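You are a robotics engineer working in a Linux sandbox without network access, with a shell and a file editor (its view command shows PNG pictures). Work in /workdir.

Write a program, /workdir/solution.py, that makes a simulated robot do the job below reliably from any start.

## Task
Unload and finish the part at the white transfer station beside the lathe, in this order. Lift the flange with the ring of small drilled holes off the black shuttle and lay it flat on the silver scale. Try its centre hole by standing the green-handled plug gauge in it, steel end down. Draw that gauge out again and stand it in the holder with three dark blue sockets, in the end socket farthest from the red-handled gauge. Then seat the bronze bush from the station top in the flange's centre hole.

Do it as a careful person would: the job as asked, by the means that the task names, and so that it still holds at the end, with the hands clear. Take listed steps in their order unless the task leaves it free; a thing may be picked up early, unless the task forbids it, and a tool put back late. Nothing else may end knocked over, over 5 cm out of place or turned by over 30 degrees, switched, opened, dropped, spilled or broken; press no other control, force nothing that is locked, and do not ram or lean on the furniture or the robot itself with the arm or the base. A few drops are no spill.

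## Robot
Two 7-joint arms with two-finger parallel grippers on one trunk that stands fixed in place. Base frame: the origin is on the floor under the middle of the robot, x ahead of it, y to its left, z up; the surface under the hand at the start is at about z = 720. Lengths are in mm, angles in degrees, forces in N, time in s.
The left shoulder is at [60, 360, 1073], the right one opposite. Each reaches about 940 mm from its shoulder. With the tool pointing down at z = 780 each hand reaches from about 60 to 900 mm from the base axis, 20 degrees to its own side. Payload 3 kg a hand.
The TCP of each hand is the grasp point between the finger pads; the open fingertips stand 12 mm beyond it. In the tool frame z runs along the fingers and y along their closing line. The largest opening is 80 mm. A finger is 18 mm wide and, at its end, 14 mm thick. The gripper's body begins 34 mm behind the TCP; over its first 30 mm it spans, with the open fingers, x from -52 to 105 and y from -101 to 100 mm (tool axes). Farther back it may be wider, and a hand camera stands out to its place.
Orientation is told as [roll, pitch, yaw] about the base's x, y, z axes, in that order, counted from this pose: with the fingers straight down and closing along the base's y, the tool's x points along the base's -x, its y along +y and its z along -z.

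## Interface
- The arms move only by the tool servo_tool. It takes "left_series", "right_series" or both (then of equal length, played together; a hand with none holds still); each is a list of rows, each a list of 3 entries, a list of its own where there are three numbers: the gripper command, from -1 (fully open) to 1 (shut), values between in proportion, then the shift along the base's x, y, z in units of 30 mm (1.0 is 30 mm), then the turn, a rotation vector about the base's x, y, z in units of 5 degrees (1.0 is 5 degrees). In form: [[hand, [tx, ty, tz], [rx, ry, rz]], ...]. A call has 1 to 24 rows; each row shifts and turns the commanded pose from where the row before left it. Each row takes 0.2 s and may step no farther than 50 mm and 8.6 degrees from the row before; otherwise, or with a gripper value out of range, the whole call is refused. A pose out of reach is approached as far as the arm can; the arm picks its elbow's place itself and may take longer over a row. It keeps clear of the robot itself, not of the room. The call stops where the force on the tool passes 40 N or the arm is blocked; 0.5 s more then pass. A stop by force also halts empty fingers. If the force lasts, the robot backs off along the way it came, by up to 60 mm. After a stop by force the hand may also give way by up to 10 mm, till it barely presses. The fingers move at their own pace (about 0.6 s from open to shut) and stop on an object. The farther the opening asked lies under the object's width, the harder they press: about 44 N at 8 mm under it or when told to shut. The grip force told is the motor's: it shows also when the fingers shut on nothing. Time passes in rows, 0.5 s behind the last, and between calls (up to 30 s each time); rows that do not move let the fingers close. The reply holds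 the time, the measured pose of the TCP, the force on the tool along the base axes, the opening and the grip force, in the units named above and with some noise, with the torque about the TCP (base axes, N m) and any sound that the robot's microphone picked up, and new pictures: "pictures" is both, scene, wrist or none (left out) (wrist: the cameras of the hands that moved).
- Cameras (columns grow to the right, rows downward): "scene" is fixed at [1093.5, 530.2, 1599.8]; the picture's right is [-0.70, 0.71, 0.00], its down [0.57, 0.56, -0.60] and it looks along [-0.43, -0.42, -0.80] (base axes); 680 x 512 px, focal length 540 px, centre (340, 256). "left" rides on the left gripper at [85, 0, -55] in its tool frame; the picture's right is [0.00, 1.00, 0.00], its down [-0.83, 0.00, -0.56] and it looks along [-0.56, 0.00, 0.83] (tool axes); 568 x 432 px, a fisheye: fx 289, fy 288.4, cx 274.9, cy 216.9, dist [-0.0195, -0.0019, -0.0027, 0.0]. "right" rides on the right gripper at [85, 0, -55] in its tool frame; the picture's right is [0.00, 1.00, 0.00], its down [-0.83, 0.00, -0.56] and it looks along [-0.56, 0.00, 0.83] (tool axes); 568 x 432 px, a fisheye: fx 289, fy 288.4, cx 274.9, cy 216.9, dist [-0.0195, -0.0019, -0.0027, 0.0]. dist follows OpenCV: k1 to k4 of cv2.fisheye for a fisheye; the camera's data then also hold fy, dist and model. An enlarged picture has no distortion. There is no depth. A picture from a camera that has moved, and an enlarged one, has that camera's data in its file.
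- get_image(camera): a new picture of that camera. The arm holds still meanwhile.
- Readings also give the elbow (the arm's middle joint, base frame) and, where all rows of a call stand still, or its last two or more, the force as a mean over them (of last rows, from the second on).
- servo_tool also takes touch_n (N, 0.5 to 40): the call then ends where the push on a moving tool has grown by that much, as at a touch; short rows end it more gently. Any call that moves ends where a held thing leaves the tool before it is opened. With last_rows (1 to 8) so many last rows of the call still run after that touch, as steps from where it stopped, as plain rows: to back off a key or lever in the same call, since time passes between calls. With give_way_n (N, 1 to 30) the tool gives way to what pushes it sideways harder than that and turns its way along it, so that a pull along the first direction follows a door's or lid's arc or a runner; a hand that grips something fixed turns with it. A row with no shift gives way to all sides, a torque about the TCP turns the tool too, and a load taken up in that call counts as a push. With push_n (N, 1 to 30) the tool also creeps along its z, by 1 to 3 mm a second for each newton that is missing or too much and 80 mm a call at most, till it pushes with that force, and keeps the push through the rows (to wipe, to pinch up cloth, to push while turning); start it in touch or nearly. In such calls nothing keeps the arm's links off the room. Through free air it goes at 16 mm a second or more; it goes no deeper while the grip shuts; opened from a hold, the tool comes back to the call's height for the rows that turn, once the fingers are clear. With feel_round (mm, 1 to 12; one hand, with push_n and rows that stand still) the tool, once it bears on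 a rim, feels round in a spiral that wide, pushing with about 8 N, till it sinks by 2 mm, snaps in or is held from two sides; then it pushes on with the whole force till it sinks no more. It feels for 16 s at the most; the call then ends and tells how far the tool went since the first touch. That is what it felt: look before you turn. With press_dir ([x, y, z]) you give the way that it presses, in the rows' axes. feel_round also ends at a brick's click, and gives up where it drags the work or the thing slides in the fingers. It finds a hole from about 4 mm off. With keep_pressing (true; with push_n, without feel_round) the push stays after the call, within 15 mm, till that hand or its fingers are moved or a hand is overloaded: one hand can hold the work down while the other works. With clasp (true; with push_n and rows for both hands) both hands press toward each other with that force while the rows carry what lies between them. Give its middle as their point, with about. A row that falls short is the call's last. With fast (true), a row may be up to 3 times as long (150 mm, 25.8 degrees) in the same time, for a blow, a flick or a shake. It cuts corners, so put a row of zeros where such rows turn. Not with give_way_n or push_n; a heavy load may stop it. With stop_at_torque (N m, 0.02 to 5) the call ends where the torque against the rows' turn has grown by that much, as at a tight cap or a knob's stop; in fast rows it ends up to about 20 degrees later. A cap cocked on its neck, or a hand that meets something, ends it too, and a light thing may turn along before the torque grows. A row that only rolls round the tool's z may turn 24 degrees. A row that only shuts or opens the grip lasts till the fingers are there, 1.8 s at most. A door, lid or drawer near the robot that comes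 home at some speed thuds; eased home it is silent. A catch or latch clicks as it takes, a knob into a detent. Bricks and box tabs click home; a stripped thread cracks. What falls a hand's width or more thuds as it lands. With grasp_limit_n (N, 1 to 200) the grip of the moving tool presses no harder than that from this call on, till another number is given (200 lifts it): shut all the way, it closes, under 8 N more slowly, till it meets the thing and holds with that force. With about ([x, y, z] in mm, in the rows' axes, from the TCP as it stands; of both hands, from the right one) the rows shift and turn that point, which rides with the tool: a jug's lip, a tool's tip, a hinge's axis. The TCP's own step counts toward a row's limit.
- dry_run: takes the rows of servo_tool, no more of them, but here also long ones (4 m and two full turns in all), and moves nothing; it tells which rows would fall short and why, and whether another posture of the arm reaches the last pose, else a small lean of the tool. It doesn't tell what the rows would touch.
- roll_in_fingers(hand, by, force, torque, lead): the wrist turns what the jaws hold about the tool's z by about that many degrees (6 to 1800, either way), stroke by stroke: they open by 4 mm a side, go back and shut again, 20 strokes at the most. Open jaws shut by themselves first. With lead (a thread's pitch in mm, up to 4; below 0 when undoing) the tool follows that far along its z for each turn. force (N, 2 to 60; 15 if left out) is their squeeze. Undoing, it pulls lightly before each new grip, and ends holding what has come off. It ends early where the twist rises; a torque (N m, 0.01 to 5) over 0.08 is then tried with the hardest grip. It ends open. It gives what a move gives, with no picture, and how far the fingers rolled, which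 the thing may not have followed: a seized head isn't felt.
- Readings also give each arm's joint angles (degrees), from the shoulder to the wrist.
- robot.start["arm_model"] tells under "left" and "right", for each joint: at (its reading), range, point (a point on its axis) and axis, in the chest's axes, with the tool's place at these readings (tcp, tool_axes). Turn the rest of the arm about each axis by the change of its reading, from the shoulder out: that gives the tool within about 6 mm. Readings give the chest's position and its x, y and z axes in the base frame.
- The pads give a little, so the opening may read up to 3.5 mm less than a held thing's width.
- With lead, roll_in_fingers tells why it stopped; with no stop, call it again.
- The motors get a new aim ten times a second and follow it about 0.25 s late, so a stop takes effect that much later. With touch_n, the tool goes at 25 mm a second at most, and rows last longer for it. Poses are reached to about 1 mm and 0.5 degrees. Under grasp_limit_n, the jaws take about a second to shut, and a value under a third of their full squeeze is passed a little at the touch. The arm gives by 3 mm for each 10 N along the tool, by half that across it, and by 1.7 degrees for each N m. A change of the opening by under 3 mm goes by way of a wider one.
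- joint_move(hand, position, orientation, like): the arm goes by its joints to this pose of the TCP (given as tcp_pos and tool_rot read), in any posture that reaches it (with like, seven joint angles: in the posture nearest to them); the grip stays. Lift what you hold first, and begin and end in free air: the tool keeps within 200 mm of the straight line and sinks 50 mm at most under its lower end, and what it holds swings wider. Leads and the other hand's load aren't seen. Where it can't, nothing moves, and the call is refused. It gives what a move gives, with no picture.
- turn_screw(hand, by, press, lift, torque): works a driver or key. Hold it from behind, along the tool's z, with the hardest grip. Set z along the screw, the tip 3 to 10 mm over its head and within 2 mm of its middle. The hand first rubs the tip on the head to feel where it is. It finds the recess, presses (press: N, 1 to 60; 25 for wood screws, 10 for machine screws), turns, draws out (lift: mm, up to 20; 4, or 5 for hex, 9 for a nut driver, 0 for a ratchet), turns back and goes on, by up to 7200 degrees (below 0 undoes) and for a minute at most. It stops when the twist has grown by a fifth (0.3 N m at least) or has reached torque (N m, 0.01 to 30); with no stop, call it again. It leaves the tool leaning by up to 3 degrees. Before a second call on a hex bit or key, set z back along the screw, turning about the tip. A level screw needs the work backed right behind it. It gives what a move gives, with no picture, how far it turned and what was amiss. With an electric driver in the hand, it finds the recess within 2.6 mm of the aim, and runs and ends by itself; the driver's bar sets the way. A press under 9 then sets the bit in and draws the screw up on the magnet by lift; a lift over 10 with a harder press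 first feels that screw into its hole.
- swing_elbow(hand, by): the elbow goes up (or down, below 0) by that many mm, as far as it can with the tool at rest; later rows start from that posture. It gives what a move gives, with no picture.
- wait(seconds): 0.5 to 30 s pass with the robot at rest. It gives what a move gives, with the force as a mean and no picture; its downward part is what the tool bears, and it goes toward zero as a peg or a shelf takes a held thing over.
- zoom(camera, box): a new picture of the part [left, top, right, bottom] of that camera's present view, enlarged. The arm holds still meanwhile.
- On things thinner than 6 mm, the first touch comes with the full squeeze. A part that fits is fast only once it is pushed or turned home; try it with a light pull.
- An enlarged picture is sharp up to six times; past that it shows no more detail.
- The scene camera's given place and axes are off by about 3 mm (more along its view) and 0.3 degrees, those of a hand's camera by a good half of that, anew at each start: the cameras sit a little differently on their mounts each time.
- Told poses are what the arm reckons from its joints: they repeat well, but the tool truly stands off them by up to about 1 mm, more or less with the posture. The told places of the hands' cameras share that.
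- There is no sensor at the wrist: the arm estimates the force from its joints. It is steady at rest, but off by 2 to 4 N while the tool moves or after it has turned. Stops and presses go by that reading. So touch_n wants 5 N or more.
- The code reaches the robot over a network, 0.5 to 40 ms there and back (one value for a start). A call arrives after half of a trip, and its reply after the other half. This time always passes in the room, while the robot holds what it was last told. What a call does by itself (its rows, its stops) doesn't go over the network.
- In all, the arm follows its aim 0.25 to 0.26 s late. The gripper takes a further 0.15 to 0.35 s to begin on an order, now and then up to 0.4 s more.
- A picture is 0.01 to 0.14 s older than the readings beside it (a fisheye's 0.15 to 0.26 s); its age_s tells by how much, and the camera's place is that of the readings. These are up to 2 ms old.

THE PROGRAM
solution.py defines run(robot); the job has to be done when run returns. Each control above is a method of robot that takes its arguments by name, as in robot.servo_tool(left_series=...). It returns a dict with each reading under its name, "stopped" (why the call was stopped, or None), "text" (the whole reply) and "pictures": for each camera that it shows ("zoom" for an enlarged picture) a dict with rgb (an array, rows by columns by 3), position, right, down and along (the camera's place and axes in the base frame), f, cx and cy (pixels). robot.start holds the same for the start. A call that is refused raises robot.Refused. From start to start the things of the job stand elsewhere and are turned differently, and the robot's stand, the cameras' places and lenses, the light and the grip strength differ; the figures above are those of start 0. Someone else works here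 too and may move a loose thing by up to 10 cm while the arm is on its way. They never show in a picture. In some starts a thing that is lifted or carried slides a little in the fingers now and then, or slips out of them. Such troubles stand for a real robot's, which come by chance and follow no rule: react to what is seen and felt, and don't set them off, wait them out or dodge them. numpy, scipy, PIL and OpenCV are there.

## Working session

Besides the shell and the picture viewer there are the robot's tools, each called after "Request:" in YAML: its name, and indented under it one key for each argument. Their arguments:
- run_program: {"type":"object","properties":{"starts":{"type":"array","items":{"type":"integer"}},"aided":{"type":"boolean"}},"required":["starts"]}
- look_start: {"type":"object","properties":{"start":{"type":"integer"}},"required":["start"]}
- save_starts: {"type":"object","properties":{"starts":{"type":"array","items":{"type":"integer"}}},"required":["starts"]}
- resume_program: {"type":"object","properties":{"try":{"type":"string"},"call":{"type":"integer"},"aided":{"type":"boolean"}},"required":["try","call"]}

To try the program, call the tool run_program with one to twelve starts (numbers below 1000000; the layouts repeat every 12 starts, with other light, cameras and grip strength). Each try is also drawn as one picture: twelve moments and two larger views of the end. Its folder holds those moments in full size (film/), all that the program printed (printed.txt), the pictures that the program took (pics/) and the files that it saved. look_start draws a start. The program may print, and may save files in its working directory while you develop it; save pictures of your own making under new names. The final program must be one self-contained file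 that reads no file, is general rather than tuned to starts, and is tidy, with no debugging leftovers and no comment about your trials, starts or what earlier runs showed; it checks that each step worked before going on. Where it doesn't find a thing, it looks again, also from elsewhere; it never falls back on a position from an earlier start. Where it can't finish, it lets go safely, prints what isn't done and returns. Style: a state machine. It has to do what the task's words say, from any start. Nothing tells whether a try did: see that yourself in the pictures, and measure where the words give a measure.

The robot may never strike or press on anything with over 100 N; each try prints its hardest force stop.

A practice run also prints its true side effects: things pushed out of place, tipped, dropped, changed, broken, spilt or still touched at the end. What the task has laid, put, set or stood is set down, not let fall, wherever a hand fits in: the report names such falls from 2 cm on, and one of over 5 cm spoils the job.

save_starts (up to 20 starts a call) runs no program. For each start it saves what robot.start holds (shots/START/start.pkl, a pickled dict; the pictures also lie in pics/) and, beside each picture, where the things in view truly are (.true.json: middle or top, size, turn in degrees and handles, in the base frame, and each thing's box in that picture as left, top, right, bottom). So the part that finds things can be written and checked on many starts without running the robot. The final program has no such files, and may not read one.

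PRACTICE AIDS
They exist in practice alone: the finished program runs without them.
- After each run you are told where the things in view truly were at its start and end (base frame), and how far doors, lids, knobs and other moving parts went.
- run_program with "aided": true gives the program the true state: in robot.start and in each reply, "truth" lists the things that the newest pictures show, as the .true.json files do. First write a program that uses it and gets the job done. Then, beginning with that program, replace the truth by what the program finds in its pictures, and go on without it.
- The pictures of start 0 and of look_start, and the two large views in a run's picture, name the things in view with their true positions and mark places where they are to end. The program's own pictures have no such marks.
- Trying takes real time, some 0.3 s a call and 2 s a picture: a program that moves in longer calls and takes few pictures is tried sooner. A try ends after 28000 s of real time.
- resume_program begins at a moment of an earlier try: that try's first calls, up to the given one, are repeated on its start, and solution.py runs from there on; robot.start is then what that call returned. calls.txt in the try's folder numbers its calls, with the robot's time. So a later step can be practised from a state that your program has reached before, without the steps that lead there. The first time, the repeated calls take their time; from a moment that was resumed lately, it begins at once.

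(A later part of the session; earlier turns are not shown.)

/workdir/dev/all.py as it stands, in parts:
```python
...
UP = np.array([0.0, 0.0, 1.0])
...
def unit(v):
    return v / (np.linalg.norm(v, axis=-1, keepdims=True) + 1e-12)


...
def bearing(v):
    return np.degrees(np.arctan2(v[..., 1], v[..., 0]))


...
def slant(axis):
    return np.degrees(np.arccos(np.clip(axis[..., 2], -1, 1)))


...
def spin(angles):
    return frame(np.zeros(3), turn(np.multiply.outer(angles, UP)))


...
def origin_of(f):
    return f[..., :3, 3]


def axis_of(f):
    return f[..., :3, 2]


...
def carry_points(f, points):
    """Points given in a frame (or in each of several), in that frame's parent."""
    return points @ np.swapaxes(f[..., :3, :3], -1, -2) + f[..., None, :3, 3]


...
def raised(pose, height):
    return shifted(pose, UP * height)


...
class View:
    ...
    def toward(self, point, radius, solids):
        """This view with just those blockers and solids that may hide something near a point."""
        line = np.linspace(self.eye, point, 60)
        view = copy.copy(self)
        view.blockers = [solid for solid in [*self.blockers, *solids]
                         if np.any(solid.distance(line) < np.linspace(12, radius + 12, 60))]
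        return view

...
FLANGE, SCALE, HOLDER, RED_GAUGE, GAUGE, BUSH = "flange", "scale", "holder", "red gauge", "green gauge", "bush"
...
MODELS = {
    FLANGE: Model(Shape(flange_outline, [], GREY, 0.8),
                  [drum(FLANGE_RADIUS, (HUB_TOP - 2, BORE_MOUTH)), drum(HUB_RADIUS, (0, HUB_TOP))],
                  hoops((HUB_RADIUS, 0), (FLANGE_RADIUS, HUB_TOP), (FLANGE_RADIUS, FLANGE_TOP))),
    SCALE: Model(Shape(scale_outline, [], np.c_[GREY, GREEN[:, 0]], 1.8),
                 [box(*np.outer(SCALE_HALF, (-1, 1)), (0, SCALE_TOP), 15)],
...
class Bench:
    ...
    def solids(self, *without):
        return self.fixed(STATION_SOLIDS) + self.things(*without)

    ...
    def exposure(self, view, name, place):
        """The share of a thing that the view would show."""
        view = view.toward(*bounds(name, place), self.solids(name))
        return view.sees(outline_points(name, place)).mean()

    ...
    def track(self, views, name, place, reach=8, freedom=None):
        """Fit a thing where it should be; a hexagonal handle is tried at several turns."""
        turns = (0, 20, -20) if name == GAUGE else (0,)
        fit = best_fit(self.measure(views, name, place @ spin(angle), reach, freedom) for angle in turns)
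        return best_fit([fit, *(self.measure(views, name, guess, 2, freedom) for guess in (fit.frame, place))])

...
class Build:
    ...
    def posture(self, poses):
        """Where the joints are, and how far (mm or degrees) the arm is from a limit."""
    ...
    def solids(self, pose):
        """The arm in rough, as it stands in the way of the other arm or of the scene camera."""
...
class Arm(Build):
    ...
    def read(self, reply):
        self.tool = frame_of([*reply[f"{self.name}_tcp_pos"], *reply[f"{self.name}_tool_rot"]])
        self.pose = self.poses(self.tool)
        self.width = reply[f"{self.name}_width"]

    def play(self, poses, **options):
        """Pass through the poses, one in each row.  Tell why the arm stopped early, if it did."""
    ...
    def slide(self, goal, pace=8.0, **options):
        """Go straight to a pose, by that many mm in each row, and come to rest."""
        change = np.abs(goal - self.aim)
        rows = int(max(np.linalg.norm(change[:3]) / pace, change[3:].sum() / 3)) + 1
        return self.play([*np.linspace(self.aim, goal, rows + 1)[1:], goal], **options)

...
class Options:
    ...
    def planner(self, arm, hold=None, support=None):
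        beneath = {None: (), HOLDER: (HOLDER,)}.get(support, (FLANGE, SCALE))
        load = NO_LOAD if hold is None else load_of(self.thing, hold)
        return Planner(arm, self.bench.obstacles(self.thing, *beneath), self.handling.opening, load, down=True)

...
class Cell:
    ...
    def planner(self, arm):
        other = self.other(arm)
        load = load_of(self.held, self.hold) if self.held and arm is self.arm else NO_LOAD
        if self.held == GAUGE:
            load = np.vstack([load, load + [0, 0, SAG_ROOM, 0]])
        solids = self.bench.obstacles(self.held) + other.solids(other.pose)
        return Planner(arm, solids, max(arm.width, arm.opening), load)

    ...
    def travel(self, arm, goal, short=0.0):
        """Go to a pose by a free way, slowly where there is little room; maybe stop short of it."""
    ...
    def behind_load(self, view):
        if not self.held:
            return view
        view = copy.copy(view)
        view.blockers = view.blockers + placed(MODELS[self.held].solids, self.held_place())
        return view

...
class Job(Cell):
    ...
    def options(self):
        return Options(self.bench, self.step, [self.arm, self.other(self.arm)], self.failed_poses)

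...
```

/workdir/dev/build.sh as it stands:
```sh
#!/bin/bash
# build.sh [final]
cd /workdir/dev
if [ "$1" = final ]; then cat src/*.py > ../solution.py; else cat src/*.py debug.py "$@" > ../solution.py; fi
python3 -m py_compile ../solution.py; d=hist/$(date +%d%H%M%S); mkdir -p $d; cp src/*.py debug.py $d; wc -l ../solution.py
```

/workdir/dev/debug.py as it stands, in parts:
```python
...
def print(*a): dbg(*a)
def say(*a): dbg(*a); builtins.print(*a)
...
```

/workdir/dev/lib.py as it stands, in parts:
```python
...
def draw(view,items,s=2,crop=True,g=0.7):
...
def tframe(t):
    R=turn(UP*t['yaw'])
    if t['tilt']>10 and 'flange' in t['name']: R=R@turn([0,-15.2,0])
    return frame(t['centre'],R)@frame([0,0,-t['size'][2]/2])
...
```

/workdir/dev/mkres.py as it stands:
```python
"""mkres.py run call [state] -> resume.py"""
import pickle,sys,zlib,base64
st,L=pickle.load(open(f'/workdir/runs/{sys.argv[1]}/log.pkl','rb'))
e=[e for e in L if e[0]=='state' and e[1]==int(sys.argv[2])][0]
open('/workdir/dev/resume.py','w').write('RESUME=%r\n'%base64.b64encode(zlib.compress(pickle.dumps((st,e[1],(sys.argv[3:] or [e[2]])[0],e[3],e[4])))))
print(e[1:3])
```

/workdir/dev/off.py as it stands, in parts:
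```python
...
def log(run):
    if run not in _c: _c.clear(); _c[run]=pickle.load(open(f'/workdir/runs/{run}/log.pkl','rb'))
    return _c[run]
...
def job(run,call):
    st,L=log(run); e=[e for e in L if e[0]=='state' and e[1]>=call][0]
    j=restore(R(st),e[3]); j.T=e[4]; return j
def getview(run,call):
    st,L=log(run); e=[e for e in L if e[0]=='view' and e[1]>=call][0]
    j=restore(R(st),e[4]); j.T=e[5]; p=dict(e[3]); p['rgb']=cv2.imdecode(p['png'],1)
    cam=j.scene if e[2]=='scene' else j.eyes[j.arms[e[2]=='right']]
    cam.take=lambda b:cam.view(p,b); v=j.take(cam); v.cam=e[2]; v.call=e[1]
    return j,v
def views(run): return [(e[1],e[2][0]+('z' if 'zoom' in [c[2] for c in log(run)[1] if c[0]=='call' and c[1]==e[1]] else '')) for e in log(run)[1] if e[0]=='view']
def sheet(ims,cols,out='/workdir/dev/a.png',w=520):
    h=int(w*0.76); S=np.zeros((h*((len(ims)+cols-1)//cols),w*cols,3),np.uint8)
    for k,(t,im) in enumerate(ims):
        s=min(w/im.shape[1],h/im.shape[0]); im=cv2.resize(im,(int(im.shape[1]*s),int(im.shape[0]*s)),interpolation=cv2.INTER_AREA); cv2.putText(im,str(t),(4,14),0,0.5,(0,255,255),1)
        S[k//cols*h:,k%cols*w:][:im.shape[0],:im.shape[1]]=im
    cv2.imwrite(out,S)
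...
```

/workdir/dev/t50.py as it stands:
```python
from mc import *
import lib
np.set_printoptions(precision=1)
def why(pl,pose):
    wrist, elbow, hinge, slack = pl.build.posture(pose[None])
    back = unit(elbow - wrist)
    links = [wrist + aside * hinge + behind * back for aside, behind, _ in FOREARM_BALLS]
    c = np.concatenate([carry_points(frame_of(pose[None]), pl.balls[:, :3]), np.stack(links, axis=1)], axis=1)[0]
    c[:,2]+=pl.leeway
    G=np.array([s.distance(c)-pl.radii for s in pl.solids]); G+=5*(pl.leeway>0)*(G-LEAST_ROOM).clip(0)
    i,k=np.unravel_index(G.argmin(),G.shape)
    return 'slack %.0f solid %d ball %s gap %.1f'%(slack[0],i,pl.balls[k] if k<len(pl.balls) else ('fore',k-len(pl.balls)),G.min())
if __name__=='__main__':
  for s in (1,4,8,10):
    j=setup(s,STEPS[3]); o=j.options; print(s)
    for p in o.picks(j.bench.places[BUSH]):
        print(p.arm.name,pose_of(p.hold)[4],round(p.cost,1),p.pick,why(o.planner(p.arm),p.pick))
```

```bash
cd /workdir/dev; cat off.py | head -40; cat > t53.py <<'EOF'
from off import *
import os
np.set_printoptions(precision=1)
for d in sorted(glob.glob('/workdir/runs/0[1-9]*')):
    r=os.path.basename(d)
    if r[:3] not in sys.argv[1:] or not os.path.exists(d+'/log.pkl'): continue
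    st,L=pickle.load(open(d+'/log.pkl','rb'))
    on=False
    for e in L:
        if e[0]=='state':
            if on: print()
            J=e[3][0]; on=e[2]=='grip' and J['steps'][0][2]['thing']=='flange'
            if on:
                pick=J['way'][2]['pick']; P=e[3][1]['places']['flange']; h=('left','right')[J['arm'][1]]; t=e[4]['drilled flange']
                err=carry_points(P,UP[None]*16)[0]-t['centre']; out=unit(np.cross(np.cross(axis_of(P),pick[:3]-origin_of(P)),axis_of(P))); al=np.cross(axis_of(P),out)
                print(r,h,'side',int(np.sign(J['way'][2]['hold'][1,3])),'tilt %.0f'%slant(axis_of(P)),'err along/out %.1f %.1f'%(err@al,err@out),end=' ')
        elif on and e[0]=='call' and 'touch_n' in e[3]:
            dd=np.array(e[4][h+'_tcp_pos'])-pick[:3]
            print('[%.1f %.1f %.0f%s]'%(dd@al,dd@out,dd@axis_of(P),'T' if e[4]['stopped'] else ''),end='')
EOF
python3 t53.py 015 016 017 018 019 020 031 | cut -c1-170
```

```text
"""offline access to logs: job(run,call) rebuilds the Job at a state; view(run,call)"""
from lib import *
import lib, builtins
exec(open('/workdir/dev/debug.py').read().split('def state_hook')[0].replace('def print(*a): dbg(*a)',''),lib.__dict__)
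from lib import *
_c={}
def log(run):
    if run not in _c: _c.clear(); _c[run]=pickle.load(open(f'/workdir/runs/{run}/log.pkl','rb'))
    return _c[run]
class R:
    Refused=KeyError
    def __init__(s,st): s.start=st
def job(run,call):
    st,L=log(run); e=[e for e in L if e[0]=='state' and e[1]>=call][0]
    j=restore(R(st),e[3]); j.T=e[4]; return j
def getview(run,call):
    st,L=log(run); e=[e for e in L if e[0]=='view' and e[1]>=call][0]
    j=restore(R(st),e[4]); j.T=e[5]; p=dict(e[3]); p['rgb']=cv2.imdecode(p['png'],1)
    cam=j.scene if e[2]=='scene' else j.eyes[j.arms[e[2]=='right']]
    cam.take=lambda b:cam.view(p,b); v=j.take(cam); v.cam=e[2]; v.call=e[1]
    return j,v
def views(run): return [(e[1],e[2][0]+('z' if 'zoom' in [c[2] for c in log(run)[1] if c[0]=='call' and c[1]==e[1]] else '')) for e in log(run)[1] if e[0]=='view']
def sheet(ims,cols,out='/workdir/dev/a.png',w=520):
    h=int(w*0.76); S=np.zeros((h*((len(ims)+cols-1)//cols),w*cols,3),np.uint8)
    for k,(t,im) in enumerate(ims):
        s=min(w/im.shape[1],h/im.shape[0]); im=cv2.resize(im,(int(im.shape[1]*s),int(im.shape[0]*s)),interpolation=cv2.INTER_AREA); cv2.putText(im,str(t),(4,14),0,0.5,(0,255,255),1)
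        S[k//cols*h:,k%cols*w:][:im.shape[0],:im.shape[1]]=im
    cv2.imwrite(out,S)
if __name__=='__main__':
    ims=[]
    for a in sys.argv[1:]:
        if '_' in a: run=a; continue
        j,v=getview(run,int(a)); ims.append((f'{run} {v.call}',draw(v,[],1,False)))
    if ims: sheet(ims,min(3,len(ims)) if len(ims)!=4 else 2)
    else: print(' '.join('%d%s'%x for x in views(run)))
015_start11 left side -1 tilt 15 err along/out -0.1 0.3 [-0.4 0.0 -1]
015_start11 left side -1 tilt 27 err along/out 0.2 -0.7 [-0.6 0.4 -1]
015_start11 right side -1 tilt 0 err along/out 0.6 0.6 [0.0 0.2 0]
015_start2 left side -1 tilt 15 err along/out -2.0 1.3 [-0.5 -0.2 -1]
015_start2 right side -1 tilt 0 err along/out 0.3 0.9 [-0.6 -0.2 0]
015_start5 right side 1 tilt 14 err along/out -2.1 0.3 [-0.0 -0.2 18T][0.0 0.5 -0]
016_start24 left side 1 tilt 16 err along/out 0.3 -0.2 [-0.7 -0.3 1]
016_start25 left side -1 tilt 14 err along/out 1.2 1.8 [0.1 -0.6 18T][0.1 -0.5 18T]
016_start25 left side -1 tilt 14 err along/out 1.6 1.5 [0.7 -0.8 19T][1.0 -0.4 19T]
016_start25 left side -1 tilt 15 err along/out 1.8 1.4 [0.5 -0.7 19T][0.3 -1.2 19T]
016_start25 left side -1 tilt 14 err along/out 1.9 1.6 [0.4 -0.3 18T][0.4 -0.7 18T]
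016_start25 left side -1 tilt 14 err along/out 1.3 1.6 [-0.3 -0.6 18T][0.3 -0.8 18T]
016_start25 left side -1 tilt 15 err along/out -0.3 1.9 [-0.0 0.2 -1]
016_start25 right side -1 tilt 0 err along/out -0.6 0.7 [0.3 0.0 1]
016_start27 left side 1 tilt 15 err along/out 0.5 0.7 [0.2 -0.1 -0]
016_start28 right side 1 tilt 14 err along/out 0.3 0.3 [0.1 0.2 -0]
016_start30 left side 1 tilt 15 err along/out 0.1 0.5 [-0.4 -1.0 0]
016_start31 left side 1 tilt 16 err along/out -1.3 -0.4 [-0.3 -0.6 1]
016_start32 left side -1 tilt 14 err along/out -2.1 1.0 [0.1 -0.5 17T][-0.1 -0.4 17T]
016_start32 left side -1 tilt 15 err along/out -1.9 1.3 [0.0 -0.6 16T][0.5 0.8 1]
016_start33 left side 1 tilt 15 err along/out 1.1 1.5 [-0.3 0.4 -0]
016_start33 left side 1 tilt 0 err along/out 0.4 2.6 [0.2 0.3 1]
016_start34 left side -1 tilt 15 err along/out 1.6 -1.4 [0.4 -0.5 -1]
017_start37 left side -1 tilt 14 err along/out 0.9 0.2 [-0.2 0.0 -1]
017_start37 right side -1 tilt 0 err along/out -1.3 1.5 [0.4 -0.4 0]
017_start38 left side -1 tilt 14 err along/out -0.3 -1.2 [0.1 -1.6 -0]
017_start38 right side -1 tilt 0 err along/out -1.0 1.9 [-0.1 -0.9 -0]
017_start40 right side 1 tilt 15 err along/out 0.0 0.4 [0.0 -0.9 -1]
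017_start42 left side 1 tilt 15 err along/out 0.0 -0.6 [0.8 -1.0 0]
017_start44 left side -1 tilt 15 err along/out 2.2 -0.6 [0.2 -0.6 -1]
017_start44 left side -1 tilt 16 err along/out 2.8 -0.7 [0.0 -1.2 1]
017_start45 left side 1 tilt 16 err along/out 0.9 1.2 [-0.6 -0.4 0]
019_start11 left side -1 tilt 15 err along/out 0.4 0.5 [0.3 -0.2 -0]
019_start11 right side -1 tilt 0 err along/out 0.3 0.6 [0.1 -0.7 -0]
019_start11 right side -1 tilt 0 err along/out 1.2 -0.7 [0.4 -0.1 1]
019_start30 left side 1 tilt 15 err along/out 0.5 1.7 [0.3 -0.3 17T][-0.0 1.0 17T][0.1 -1.8 17T][0.0 -1.2 0]
019_start42 left side 1 tilt 16 err along/out -0.1 -0.6 [-0.8 -0.3 1]
019_start44 left side -1 tilt 15 err along/out 2.3 -0.7 [0.1 -0.8 19T][0.2 -1.5 18T][0.4 -1.9 -0]
019_start44 left side -1 tilt 15 err along/out 2.3 -0.7 [0.3 -0.5 19T][0.3 -0.4 19T][-0.4 -1.4 -0]
020_start48 left side 1 tilt 16 err along/out -0.9 -0.5 [-0.9 -1.1 -0]
020_start49 left side -1 tilt 15 err along/out -2.1 1.2 [-0.3 -1.1 16T][0.1 -1.5 16T][0.0 -1.1 -1]
020_start49 right side -1 tilt 0 err along/out 0.8 -0.5 [0.6 -0.8 1]
020_start50 left side -1 tilt 15 err along/out -0.4 -0.7 [-0.4 -1.5 -0]
020_start50 right side -1 tilt 0 err along/out -0.8 0.4 [-0.3 0.3 1]
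020_start50 right side -1 tilt 0 err along/out -0.4 0.7 [-0.4 -0.8 -0]
020_start51 left side 1 tilt 16 err along/out -1.9 -0.0 [-0.5 -0.9 0]
020_start51 left side 1 tilt 13 err along/out -2.0 -0.2 [0.2 0.2 1]
020_start52 right side 1 tilt 14 err along/out -1.2 -0.3 [0.5 -0.4 -0]
020_start53 right side 1 tilt 14 err along/out -2.1 1.2 [-0.5 -0.0 -0]
020_start55 left side 1 tilt 15 err along/out -0.2 1.0 [0.3 -1.1 -1]
020_start57 left side 1 tilt 16 err along/out -2.9 0.5 [-0.6 -0.1 17T][0.4 -0.3 0]
020_start58 left side -1 tilt 16 err along/out 1.5 0.8 [-0.5 0.1 1]
020_start59 left side -1 tilt 15 err along/out 0.7 0.7 [-0.6 0.5 -1]
020_start59 right side -1 tilt 0 err along/out -0.9 0.5 [-0.3 -0.8 0]
031_start51 left side 1 tilt 15 err along/out -1.4 0.7 [1.1 0.2 -0]
031_start53 right side 1 tilt 15 err along/out -1.1 1.5 [0.3 0.0 -1]
031_start55 left side 1 tilt 15 err along/out -0.8 0.4 [0.1 -0.7 -1]
031_start59 left side -1 tilt 15 err along/out 1.1 0.3 [-0.7 -0.1 -1]
031_start59 right side -1 tilt 0 err along/out -0.7 0.6 [-0.2 -0.3 0]
031_start60 left side 1 tilt 15 err along/out -0.6 -0.7 [0.2 -0.4 -0]
031_start61 left side -1 tilt 15 err along/out 1.0 -0.8 [0.1 -0.2 5T][0.6 -0.5 5][0.3 -1.2 6T][0.4 -1.1 6T][2.3 -1.5 18T][2.3 -2.0 18T][-1.1 -0.9 12T][-1.4 -0.4 10T][0.8 
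031_start61 left side -1 tilt 15 err along/out 1.0 -0.9 [0.3 -0.3 0]
031_start61 right side -1 tilt 0 err along/out 0.3 1.3 [-0.1 -1.0 1]
```

```bash
cd /workdir/dev; grep -h "TRUTH moved parts scale\|TRUTH moved gauge holder" ../runs/*/dbg.txt | cut -c1-120 | head; grep -h "scale ok" ../runs/0{19,20,31}*/dbg.txt | tr -d '\n ' | sed 's/scaleok//g'; echo; grep "check_scale" ../runs/031_start61/dbg.txt | cut -c1-60; cat > t54.py <<'EOF'
from off import *
run=sys.argv[1]; ims=[]
for c in map(int,sys.argv[2:]):
    vs=[]
    for k in (1,2):
        j,v=getview(run,c+k); vs.append(j.behind_load(v))
    P=j.bench.places[SCALE]; f=j.bench.track(vs,SCALE,P); print(f.score,origin_of(f.frame)-origin_of(P),[ (round(j.bench.track([v],SCALE,P).score,2),round(j.bench.exposure(v,SCALE,P),2)) for v in vs], bearing(P[:3,0]),j.T.get('parts scale',{}).get('yaw'))
    ims+=[(c,draw(v.toward(origin_of(P),200,j.bench.solids(SCALE)),[(MODELS[SCALE].shape,f.frame)],3)) for v in vs]
sheet(ims,2)
EOF
python3 t54.py 031_start61 $(grep "check_scale" ../runs/031_start61/dbg.txt | sed 's/== #//; s/ .*//' | sed -n '1p;4p')
```

```text
      TRUTH moved gauge holder [498.0, -60.0, 736.0] -> [493.0, -66.0, 736.0] tilt 0
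      TRUTH moved parts scale [810.0, 101.0, 729.0] -> [772.0, 65.0, 729.0] tilt 0
      TRUTH moved gauge holder [521.0, -127.0, 736.0] -> [518.0, -129.0, 736.0] tilt 0
[0.84][0.95][0.9][0.74][0.65][0.83][0.9][0.74][0.92][0.81][0.8][0.91][0.85][0.59][0.79][0.86][0.95][0.83][0.83][0.77][0.63][0.87][0.83][0.62][0.61][0.86]
== #71 t=115 cpu=12 check_scale [flange -> scale] left at [ 
== #84 t=129 cpu=14 check_scale [flange -> scale] left at [ 
== #98 t=146 cpu=17 check_scale [flange -> scale] left at [ 
== #131 t=208 cpu=24 check_scale [flange -> scale] right at 
== #146 t=223 cpu=28 check_scale [flange -> scale] right at 
0.5603652603497364 [-1.1  0.2  0. ] [(1.0, 0.18), (0.54, 0.74)] 163.23506694047347 -16.0
0.579264401491093 [-0.1  2.2  0. ] [(1.0, 0.14), (0.52, 0.79)] 163.85439190322253 -16.0
```

View /workdir/dev/a.png

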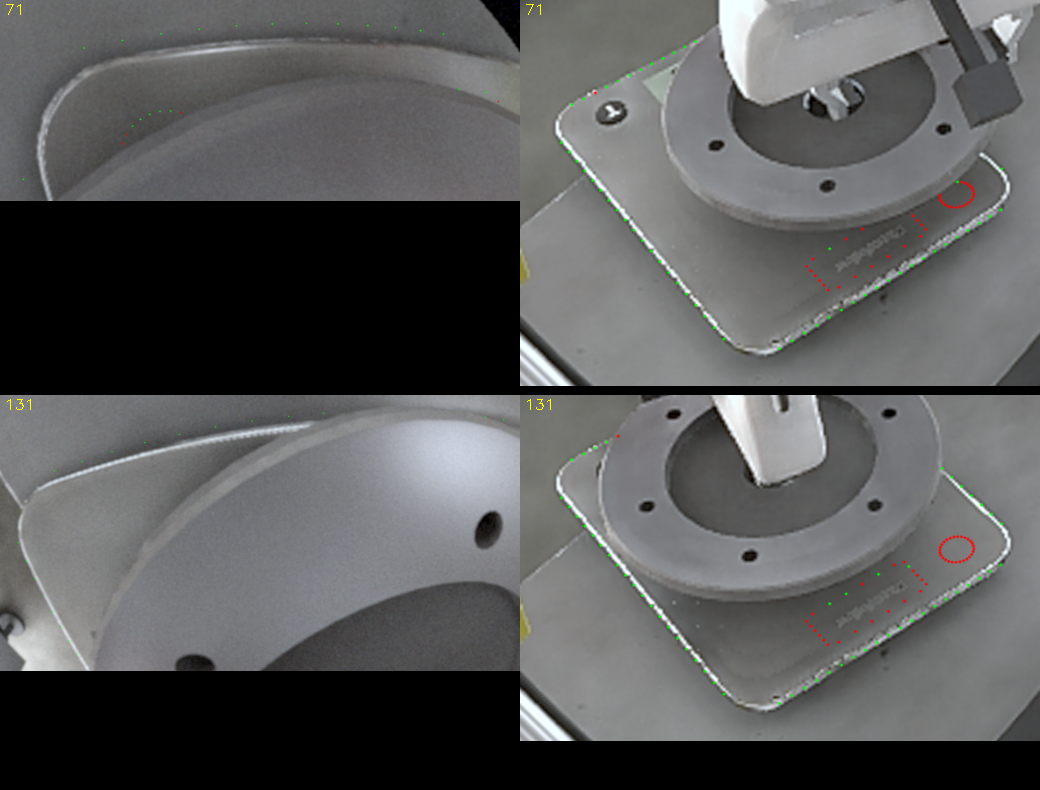

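```bash
cd /workdir/dev; sed -n '/^def match_edges/,/^def sweep/p' src/20_vision.py; cat > t55.py <<'EOF'
from off import *
import os
for d in sorted(glob.glob('/workdir/runs/03[1]*')+glob.glob('/workdir/runs/020*')):
    run=os.path.basename(d); out=[]
    for c,cam in views(run)[:14]:
        if 'z' in cam: continue
        j,v=getview(run,c); v=j.behind_load(v); t=j.T.get('parts scale')
        if not t or j.bench.station is None: continue
        P=tframe(t)
        if j.bench.exposure(v,SCALE,P)<0.4: continue
        k=j.bench.places.get(SCALE); bad='!' if k is not None and k[:3,0]@P[:3,0]<0 else ''
        out.append('%s%s %.0f/%.0f'%(bad,cam,*[100*j.bench.track([v],SCALE,P@spin(a)).score for a in (0,180)]))
    print(run,'  '.join(out))
EOF
python3 t55.py
```

```text
def match_edges(view, shape, place, reach):
    """Find, within reach, the picture's edge for each visible outline point of a shape."""
    eye = (view.eye - origin_of(place)) @ place[:3, :3]
    outline = shape.outline(eye)
    points = carry_points(place, outline[:, :3])
    seen = view.sees(points, placed(shape.core, place))
    if seen.sum() < 6:
        return None
    outline, points = outline[seen], points[seen]
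    pixels = view.pixels(points)
    tangents = unit(view.pixels(points + 0.1 * outline[:, 3:6] @ place[:3, :3].T) - pixels)
    normals = tangents[:, ::-1] * [1, -1]
    span = float(np.clip(reach / np.median(view.grain(points)), 2.0, 40.0))
    steps = np.arange(-np.ceil(span) - 1.5, np.ceil(span) + 1.6, 0.5)
    line = pixels[:, None] + steps[:, None] * normals[:, None]
    profile = sum(view.sample(line + k * tangents[:, None]) for k in (-1.5, 0, 1.5)) / 3
    change = (profile[:, 4:] - profile[:, :-4]) @ shape.channels
    steps = steps[2:-2]
    shade = outline[:, 6:]
    strength = np.where(shade == 0, np.linalg.norm(change, axis=-1), shade * change[..., 0])
    before, middle, after = strength[:, :-2], strength[:, 1:-1], strength[:, 2:]
    peaks = (middle >= before) & (middle > after) & (middle > 1.5)
    merit = peaks * np.sqrt(middle.clip(0)) * np.exp(-0.7 * (steps[1:-1] / span) ** 2)
    best = np.arange(len(points)), merit.argmax(axis=1)
    bend = np.minimum(before[best] - 2 * middle[best] + after[best], -1e-6)
    misses = steps[1:-1][best[1]] + np.clip(0.25 * (before[best] - after[best]) / bend, -0.5, 0.5)
    found = pixels + misses[:, None] * normals
    ends = view.sample(found[:, None] + np.array([[-2.0], [2.0]]) * tangents[:, None]) @ shape.channels
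    askew = np.linalg.norm(ends[:, 1] - ends[:, 0], axis=-1) / 2 / middle[best].clip(1e-3)
    weights = peaks[best] * np.clip(middle[best] / 5.0, 0, 1) * np.clip(2.2 - 2 * askew, 0, 1)
    return Match(view, outline[:, :3], normals, found, misses, weights)


def nudged(place, change):
    return place @ frame(change[:3], turn(change[3:]))


def fit_shape(views, shape, guess, freedom, reach):
    """Lay a shape's outline on the edges in the views.

    freedom tells how far the shape may be off the guess, along and about its own axes.
    The score is the share of the visible outline that lies on an edge.
    """
    freedom = np.asarray(freedom, float)
    free = np.flatnonzero(freedom)
    change = np.zeros(6)

    def misses_at(trial):
        place = nudged(guess, trial)
        return np.concatenate([dot(m.view.pixels(carry_points(place, m.points)) - m.pixels, m.normals)
                               for m in matches])

    for share in (1.0, 0.7, 0.45, 0.25, 0.12, 0.0):
        matches = [match_edges(view, shape, nudged(guess, change), max(reach * share, 0.8))
                   for view in views]
        matches = [m for m in matches if m]
        if not matches:
            return Fit(guess, 0.0)
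        weights = np.concatenate([m.weights for m in matches])
        misses = misses_at(change)
        slopes = np.stack([(misses_at(change + 0.01 * np.eye(6)[k]) - misses) / 0.01 for k in free], 1)
        for _ in range(4):
            spread = max(0.5, 1.2 * np.median(np.abs(misses[weights >= np.median(weights)])))
            trust = weights / (1 + (misses / spread) ** 2) ** 2 / spread ** 2
            prior = freedom[free] ** -2.0
            step = -np.linalg.solve(slopes.T @ (slopes * trust[:, None]) + np.diag(prior),
                                    slopes.T @ (trust * misses) + prior * change[free])
            change[free] += step
            misses = misses + slopes @ step
    place = nudged(guess, change)
    slack = np.concatenate([np.full(len(m.points), max(1.1, shape.slack / m.view.grain(origin_of(place))))
                            for m in matches])
    return Fit(place, float(np.mean(weights * (np.abs(misses) < slack))))


def edge_maps(image, valid, count=24):
    """How clearly the image brightens in each of count directions, then the same for either sense."""
    slope = np.dstack([cv2.Sobel(image, -1, 1, 0), cv2.Sobel(image, -1, 0, 1)])
    strength = np.linalg.norm(slope, axis=-1)
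    clarity = valid * strength / (strength + 3 * np.median(strength[valid]) + 1.0)
    agreement = unit(slope) @ heading(np.arange(count) * 360.0 / count)[:, :2].T.astype(np.float32)
    maps = cv2.dilate(clarity[..., None] * (10 * agreement - 9).clip(0), np.ones((3, 3)))
    maps = np.moveaxis(maps, -1, 0)
    return np.ascontiguousarray([maps, np.maximum(maps, np.roll(maps, count // 2, axis=0))])


def sweep(view, shape, plane, xs, ys, yaws, cell, count):
020_start48 l 84/65  l 89/56  s 96/54  l 82/56  l 71/84
020_start49 l 83/50  l 75/46  s 85/93  s 90/51  l 79/79  r 85/75
020_start50 l 84/49  l 60/81  s 97/66  s 93/91  l 93/89  r 97/94
020_start51 l 87/53  l 87/49  l 82/49
020_start52 r 100/71  s 92/49  r 95/91  r 94/74
020_start53 r 77/100  !r 89/57  r 55/83
020_start55 l 87/56  l 75/46  s 59/88  l 93/62
020_start57 l 86/56  l 82/45  s 98/52  s 84/96  l 78/49
020_start58 l 91/56  l 88/45  s 77/57  s 86/92  l 96/80
020_start59 l 74/47  l 61/48  l 78/73  l 72/51  r 86/55
031_start51 l 90/51  l 85/47  l 73/62  l 80/60
031_start53 r 82/97  s 74/83  r 84/62  r 64/86
031_start55 l 82/54  l 76/51  s 62/92  l 93/57
031_start59 l 73/47  l 65/50  l 71/61  l 79/53  r 82/51
031_start60 l 82/62  l 87/55  s 87/58  l 94/56  l 70/88
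031_start61 l 87/53  l 87/51  l 52/83  !l 70/45  !l 66/48  !s 91/85  !s 75/54
```

```bash
cd /workdir/dev; cat > t56.py <<'EOF'
from off import *
ims=[]
for run,ks in (('031_start61',(0,2)),('031_start55',(2,)),('031_start59',(1,))):
    n=-1
    for c,cam in views(run)[:14]:
        if 'z' in cam: continue
        j,v=getview(run,c); v=j.behind_load(v); t=j.T.get('parts scale')
        if not t or j.bench.station is None: continue
        P=tframe(t)
        if j.bench.exposure(v,SCALE,P)<0.4: continue
        n+=1
        if n in ks:
            f=j.bench.track([v],SCALE,P); ims.append(('%s %d %.2f'%(run,c,f.score),draw(v.toward(origin_of(P),200,j.bench.solids(SCALE)),[(MODELS[SCALE].shape,f.frame)],3)))
sheet(ims,2)
EOF
python3 t56.py
```

```text
(no output)
```

View /workdir/dev/a.png

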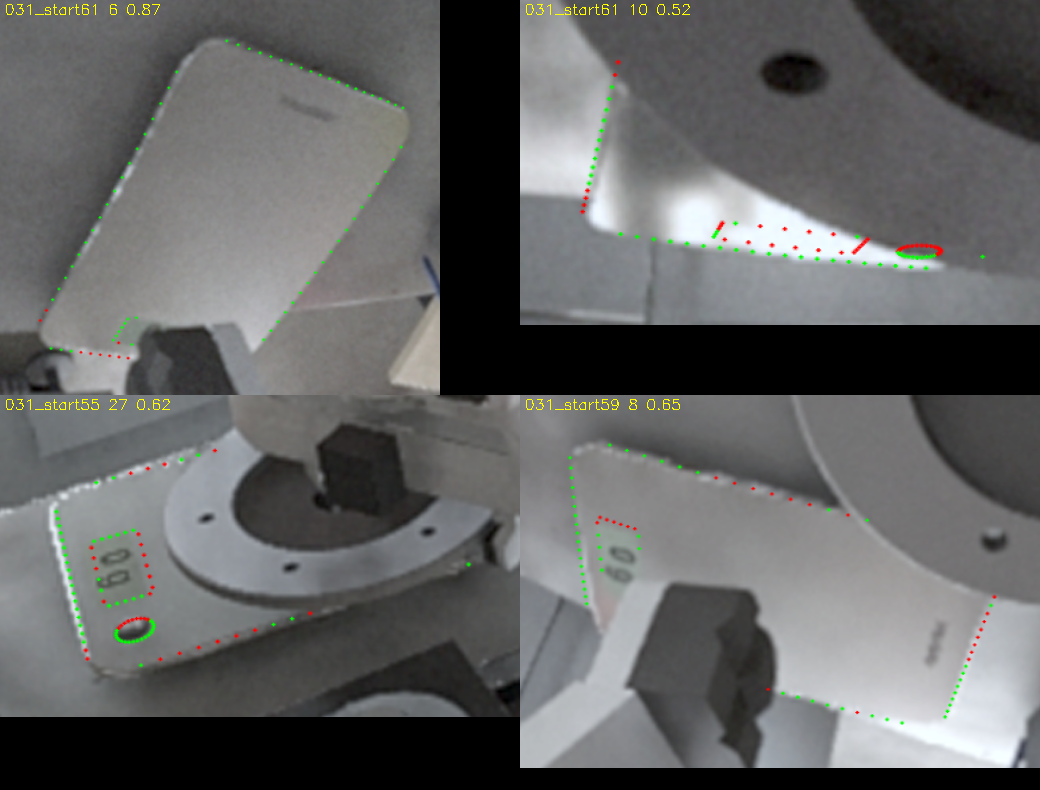

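```bash
cd /workdir/dev; cat > t57.py <<'EOF'
from off import *
from t50 import why
np.set_printoptions(precision=0)
run='031_start59'; st,L=log(run)
for c in (210,220,231):
    e=[e for e in L if e[0]=='call' and e[1]==c][0][4]; j=job(run,c); a=j.arm
    p=a.posture(a.pose); S=np.linalg.inv(j.bench.station); T=lambda x:carry_points(S,np.array([x]))[0]
    print(a.pose,e['left_joint angles'],'elbow',np.array(e['left_elbow']),p.elbow,'wrist(st)',T(p.wrist),'elbow(st)',T(p.elbow),'hinge',S[:3,:3]@p.hinge*100,why(j.planner(a),a.pose))
    print('   put',why(j.options.planner(a),j.way.put))
import os
for d in sorted(glob.glob('/workdir/runs/031*')):
    st,L=log(os.path.basename(d)); j=job(os.path.basename(d),0); D=[]
    for e in L:
        if e[0]=='call' and e[2]=='servo_tool':
            a=j.arms['right_series' in e[3]]; a.read(e[4]); D.append(np.linalg.norm(a.posture(a.pose).elbow-e[4][a.name+'_elbow']))
    print(d,np.percentile(D,[50,90,100]))
EOF
python3 t57.py; python3 off.py 031_start59 | tr ' ' '\n' | awk -F'[a-z]' '$1>208 && $1<226' | tr '\n' ' '
```

```text
[608.  -6. 774.   0.   1.  20.] [62.1, 50.6, -31.7, 97.2, 37.2, 44.2, 31.7] elbow [ 234.  125. 1219.] [ 293.  205. 1242.] wrist(st) [-300. -107.  263.] elbow(st) [-546.   56.  522.] hinge [-54. -84.   1.] slack 28 solid 0 ball [-2.  0. 10. 16.] gap 28.3
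   put slack 26 solid 13 ball ('fore', 2) gap 17.4
[607. -12. 763.   1.   2.  20.] [61.2, 52.1, -30.4, 95.7, 36.8, 44.2, 32.6] elbow [ 238.  123. 1211.] [ 296.  200. 1233.] wrist(st) [-300. -114.  253.] elbow(st) [-543.   51.  513.] hinge [-54. -84.   2.] slack 28 solid 0 ball [-2.  0. 10. 16.] gap 17.4
   put slack 26 solid 13 ball ('fore', 2) gap 17.3
[609. -12. 762.   0.   1.  20.] [60.3, 51.9, -29.4, 95.7, 36.3, 43.1, 32.6] elbow [ 240.  126. 1211.] [ 296.  200. 1232.] wrist(st) [-299. -113.  251.] elbow(st) [-542.   51.  512.] hinge [-54. -84.   2.] slack 27 solid 0 ball [-2. -0. 10. 16.] gap 16.5
   put slack 26 solid 13 ball ('fore', 2) gap 17.8
/workdir/runs/031_start51 [30. 58. 69.]
/workdir/runs/031_start53 [25. 69. 93.]
/workdir/runs/031_start55 [35. 50. 59.]
/workdir/runs/031_start59 [ 46.  94. 103.]
/workdir/runs/031_start60 [57. 80. 85.]
/workdir/runs/031_start61 [23. 53. 64.]
209lz 212s 213l 215lz 217l 219lz 223s 224l 
```

```bash
cd /workdir/dev; cat > x8.py <<'EOF'

def EXPERIMENT(j):
    a=j.arm
    def show(t,r):
        a.read(r); say(t,a.pose,'dev',np.array(r['left_elbow'])-a.posture(a.pose).elbow,r['clock'],r['stopped'] or '')
    for by in (30,100):
        r=j.robot.swing_elbow(hand='left',by=by); show('swing',r); 
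    say(r['text'][:200])
    home=a.aim.copy()
    a.slide(raised(home,-48)); show('down',j.robot.last)
    a.play([a.aim]*20); show('rest',j.robot.last)
    a.slide(home); show('up',j.robot.last)
    for g in ([800,-100,900,0,0,-120],[400,150,950,0,0,-30],[606,-12,820,0,0,20],[450,-150,850,0,-20,-200]):
        j.travel(a,np.array(g,float)); show('travel',j.robot.last)
        show('swing',j.robot.swing_elbow(hand='left',by=60))
EOF
python3 mkres.py 031_start59 206; bash build.sh resume.py x8.py
```

```text
(206, 'align')
2153 ../solution.py
```

Request:
resume_program:
  try: "031_start59"
  call: 206
  aided: true

```text
start 59: the program ran to its end; ended at 397 s after 6 calls; force stops 0; side effects: bush is still touched; picture: runs/032_start59/film.png
truly, at the start (base frame, mm): drilled flange middle [840.0, 149.0, 798.0], turned -90.0 degrees; parts scale middle [798.0, -116.0, 729.0], turned -76.0 degrees; green plug gauge middle [357.0, 186.0, 777.0], turned -169.0 degrees; drilled flange bore top [840.0, 145.0, 783.0], turned -34.0 degrees; left gauge socket top [360.0, 111.0, 728.0], turned -90.0 degrees; bronze bush middle [437.0, -166.0, 734.0], turned -159.0 degrees; parts scale tare button middle [727.0, -190.0, 739.0], slid to -0.0 (shut 0.0, open 2.0); socket middle [340.0, 335.0, 734.0], turned -90.0 degrees; red plug gauge middle [360.0, -6.0, 785.0], turned -90.0 degrees
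truly, at the end (base frame, mm): drilled flange middle [793.0, -118.0, 754.0], turned -114.0 degrees; parts scale middle [798.0, -116.0, 729.0], turned -76.0 degrees; green plug gauge middle [360.0, 111.0, 785.0], turned 20.0 degrees; drilled flange bore top [793.0, -118.0, 738.0], turned -59.0 degrees; left gauge socket top [360.0, 111.0, 728.0], turned -90.0 degrees; bronze bush middle [741.0, -73.0, 860.0], turned 130.0 degrees; parts scale tare button middle [727.0, -190.0, 739.0], slid to -0.0 (shut 0.0, open 2.0); shuttle middle [840.0, 150.0, 757.0], slid to 0.0 (shut 0.0, open 340.0); red plug gauge middle [360.0, -6.0, 785.0], turned -90.0 degrees; gauge holder middle [360.0, 53.0, 736.0], turned -90.0 degrees
truly, parts that move: parts scale tare button slides from 0 (shut) to 2 (open) mm: -0 at the start, -0 to -0 on the way, -0 at the end; shuttle slides from 0 (shut) to 340 (open) mm: 0 at the start, 0 to 0 on the way, 0 at the end; shuttle valve turns from -40 (shut) to 40 (open) degrees: -40 at the start, -40 to -40 on the way, -40 at the end; station air cock turns from 0 (shut) to 90 (open) degrees: 90 at the start, 90 to 90 on the way, 90 at the end
swing [606.9 -12.  798.6   0.8   1.4  20. ] dev [-34.2 -48.4  -7.3] 383.2 
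swing [606.8 -12.  798.6   0.8   1.5  20.1] dev [-20.3 -29.5  -3.5] 384.2 
clock: 384.2
left_tcp_pos: [606.8, -12.0, 798.6]
left_tool_rot: [0.8, 1.5, 20.1]
left_contact_force: [2.5, 1.8, 0.1]
left_moment: [-0.11, 0.07, -0.04]
left_width: 29.2
left_gripper_force: 30.9
left_jo
down [606.9 -12.2 750.2   0.9   1.5  20. ] dev [-20.4 -28.5  -2.5] 386.4 
rest [606.8 -12.2 750.1   0.9   1.5  20. ] dev [-20.4 -28.5  -2.5] 390.9 
up [606.7 -12.4 798.4   0.9   1.5  20. ] dev [-19.4 -28.   -2.9] 393.0 
Traceback (most recent call last):
  File "solution.py", line 2131, in run
    if EXPERIMENT: EXPERIMENT(JOB)
                   ~~~~~~~~~~^^^^^
  File "solution.py", line 2152, in EXPERIMENT
    j.travel(a,np.array(g,float)); show('travel',j.robot.last)
    ~~~~~~~~^^^^^^^^^^^^^^^^^^^^^
  File "solution.py", line 1549, in travel
    self.went(arm.play([*poses, poses[-1]]))
    ~~~~~~~~~^^^^^^^^^^^^^^^^^^^^^^^^^^^^^^^
  File "solution.py", line 1539, in went
    raise Setback(f"the arm did not get through ({stop})")
<run_path>.Setback: the arm did not get through (it fell short)

cpu 1 {} []
```

```bash
cd /workdir/dev; python3 - <<'EOF'
import pickle
st,L=pickle.load(open('/workdir/runs/032_start59/log.pkl','rb'))
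C=[e for e in L if e[0]=='call']
print(C[1][4]['text'][-300:]); print('....')
print(C[-1][4]['text']); print([[round(x,2) for x in r[1]+r[2]] for r in C[-1][3]['left_series']][::4], len(C[-1][3]['left_series']))
EOF
```

```text
: [-1.3, -1.6, -0.6]
right_moment: [0.17, -0.16, -0.1]
right_width: 44.4
right_gripper_force: 0.1
right_joint angles: [-20.0, -5.3, 0.0, 123.0, -0.2, 62.1, -19.9]
right_elbow: [110.1, -377.9, 1395.0]
chest position: [-0.1, -0.1, 1073.0]
chest axes: [[1.0, 0.0, 0.0], [0.0, 1.0, 0.0], [0.0, 0.0, 1.0]]
....
clock: 397.0
left_tcp_pos: [740.6, -73.0, 868.6]
left_tool_rot: [0.3, 0.5, -77.4]
left_contact_force: [2.6, 3.1, 0.6]
left_moment: [-0.08, -0.05, 0.08]
left_width: 29.2
left_gripper_force: 31.0
left_joint angles: [31.3, 74.0, 4.5, 29.0, -5.0, 77.3, -43.8]
left_elbow: [335.9, 184.8, 1080.9]
left hand out of reach, approached as far as the arm can: row 17 (row 17: the arm is stretched; short by 5.0 mm and 2.0 degrees)
right_tcp_pos: [548.4, -538.5, 1083.1]
right_tool_rot: [-0.3, -0.1, 0.0]
right_contact_force: [-0.3, -0.9, -0.5]
right_moment: [-0.01, -0.08, -0.07]
right_width: 44.4
right_gripper_force: 0.1
right_joint angles: [-20.0, -5.3, 0.0, 123.0, -0.2, 62.1, -19.9]
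right_elbow: [110.1, -377.9, 1395.0]
left joints allow a turn about the tool's z of: [170.0, -170.0]
chest position: [-0.1, -0.1, 1073.0]
chest axes: [[1.0, 0.0, 0.0], [0.0, 1.0, 0.0], [0.0, 0.0, 1.0]]
[[0.25, -0.11, 0.13, -0.0, -0.01, -1.07], [0.34, -0.15, 0.18, -0.01, -0.01, -1.47], [0.34, -0.15, 0.18, -0.02, -0.01, -1.47], [0.17, -0.08, 0.09, -0.01, 0.0, -0.76], [0.17, -0.08, 0.09, -0.01, 0.0, -0.73], [0.17, -0.08, 0.09, -0.01, 0.0, -0.73]] 24
```

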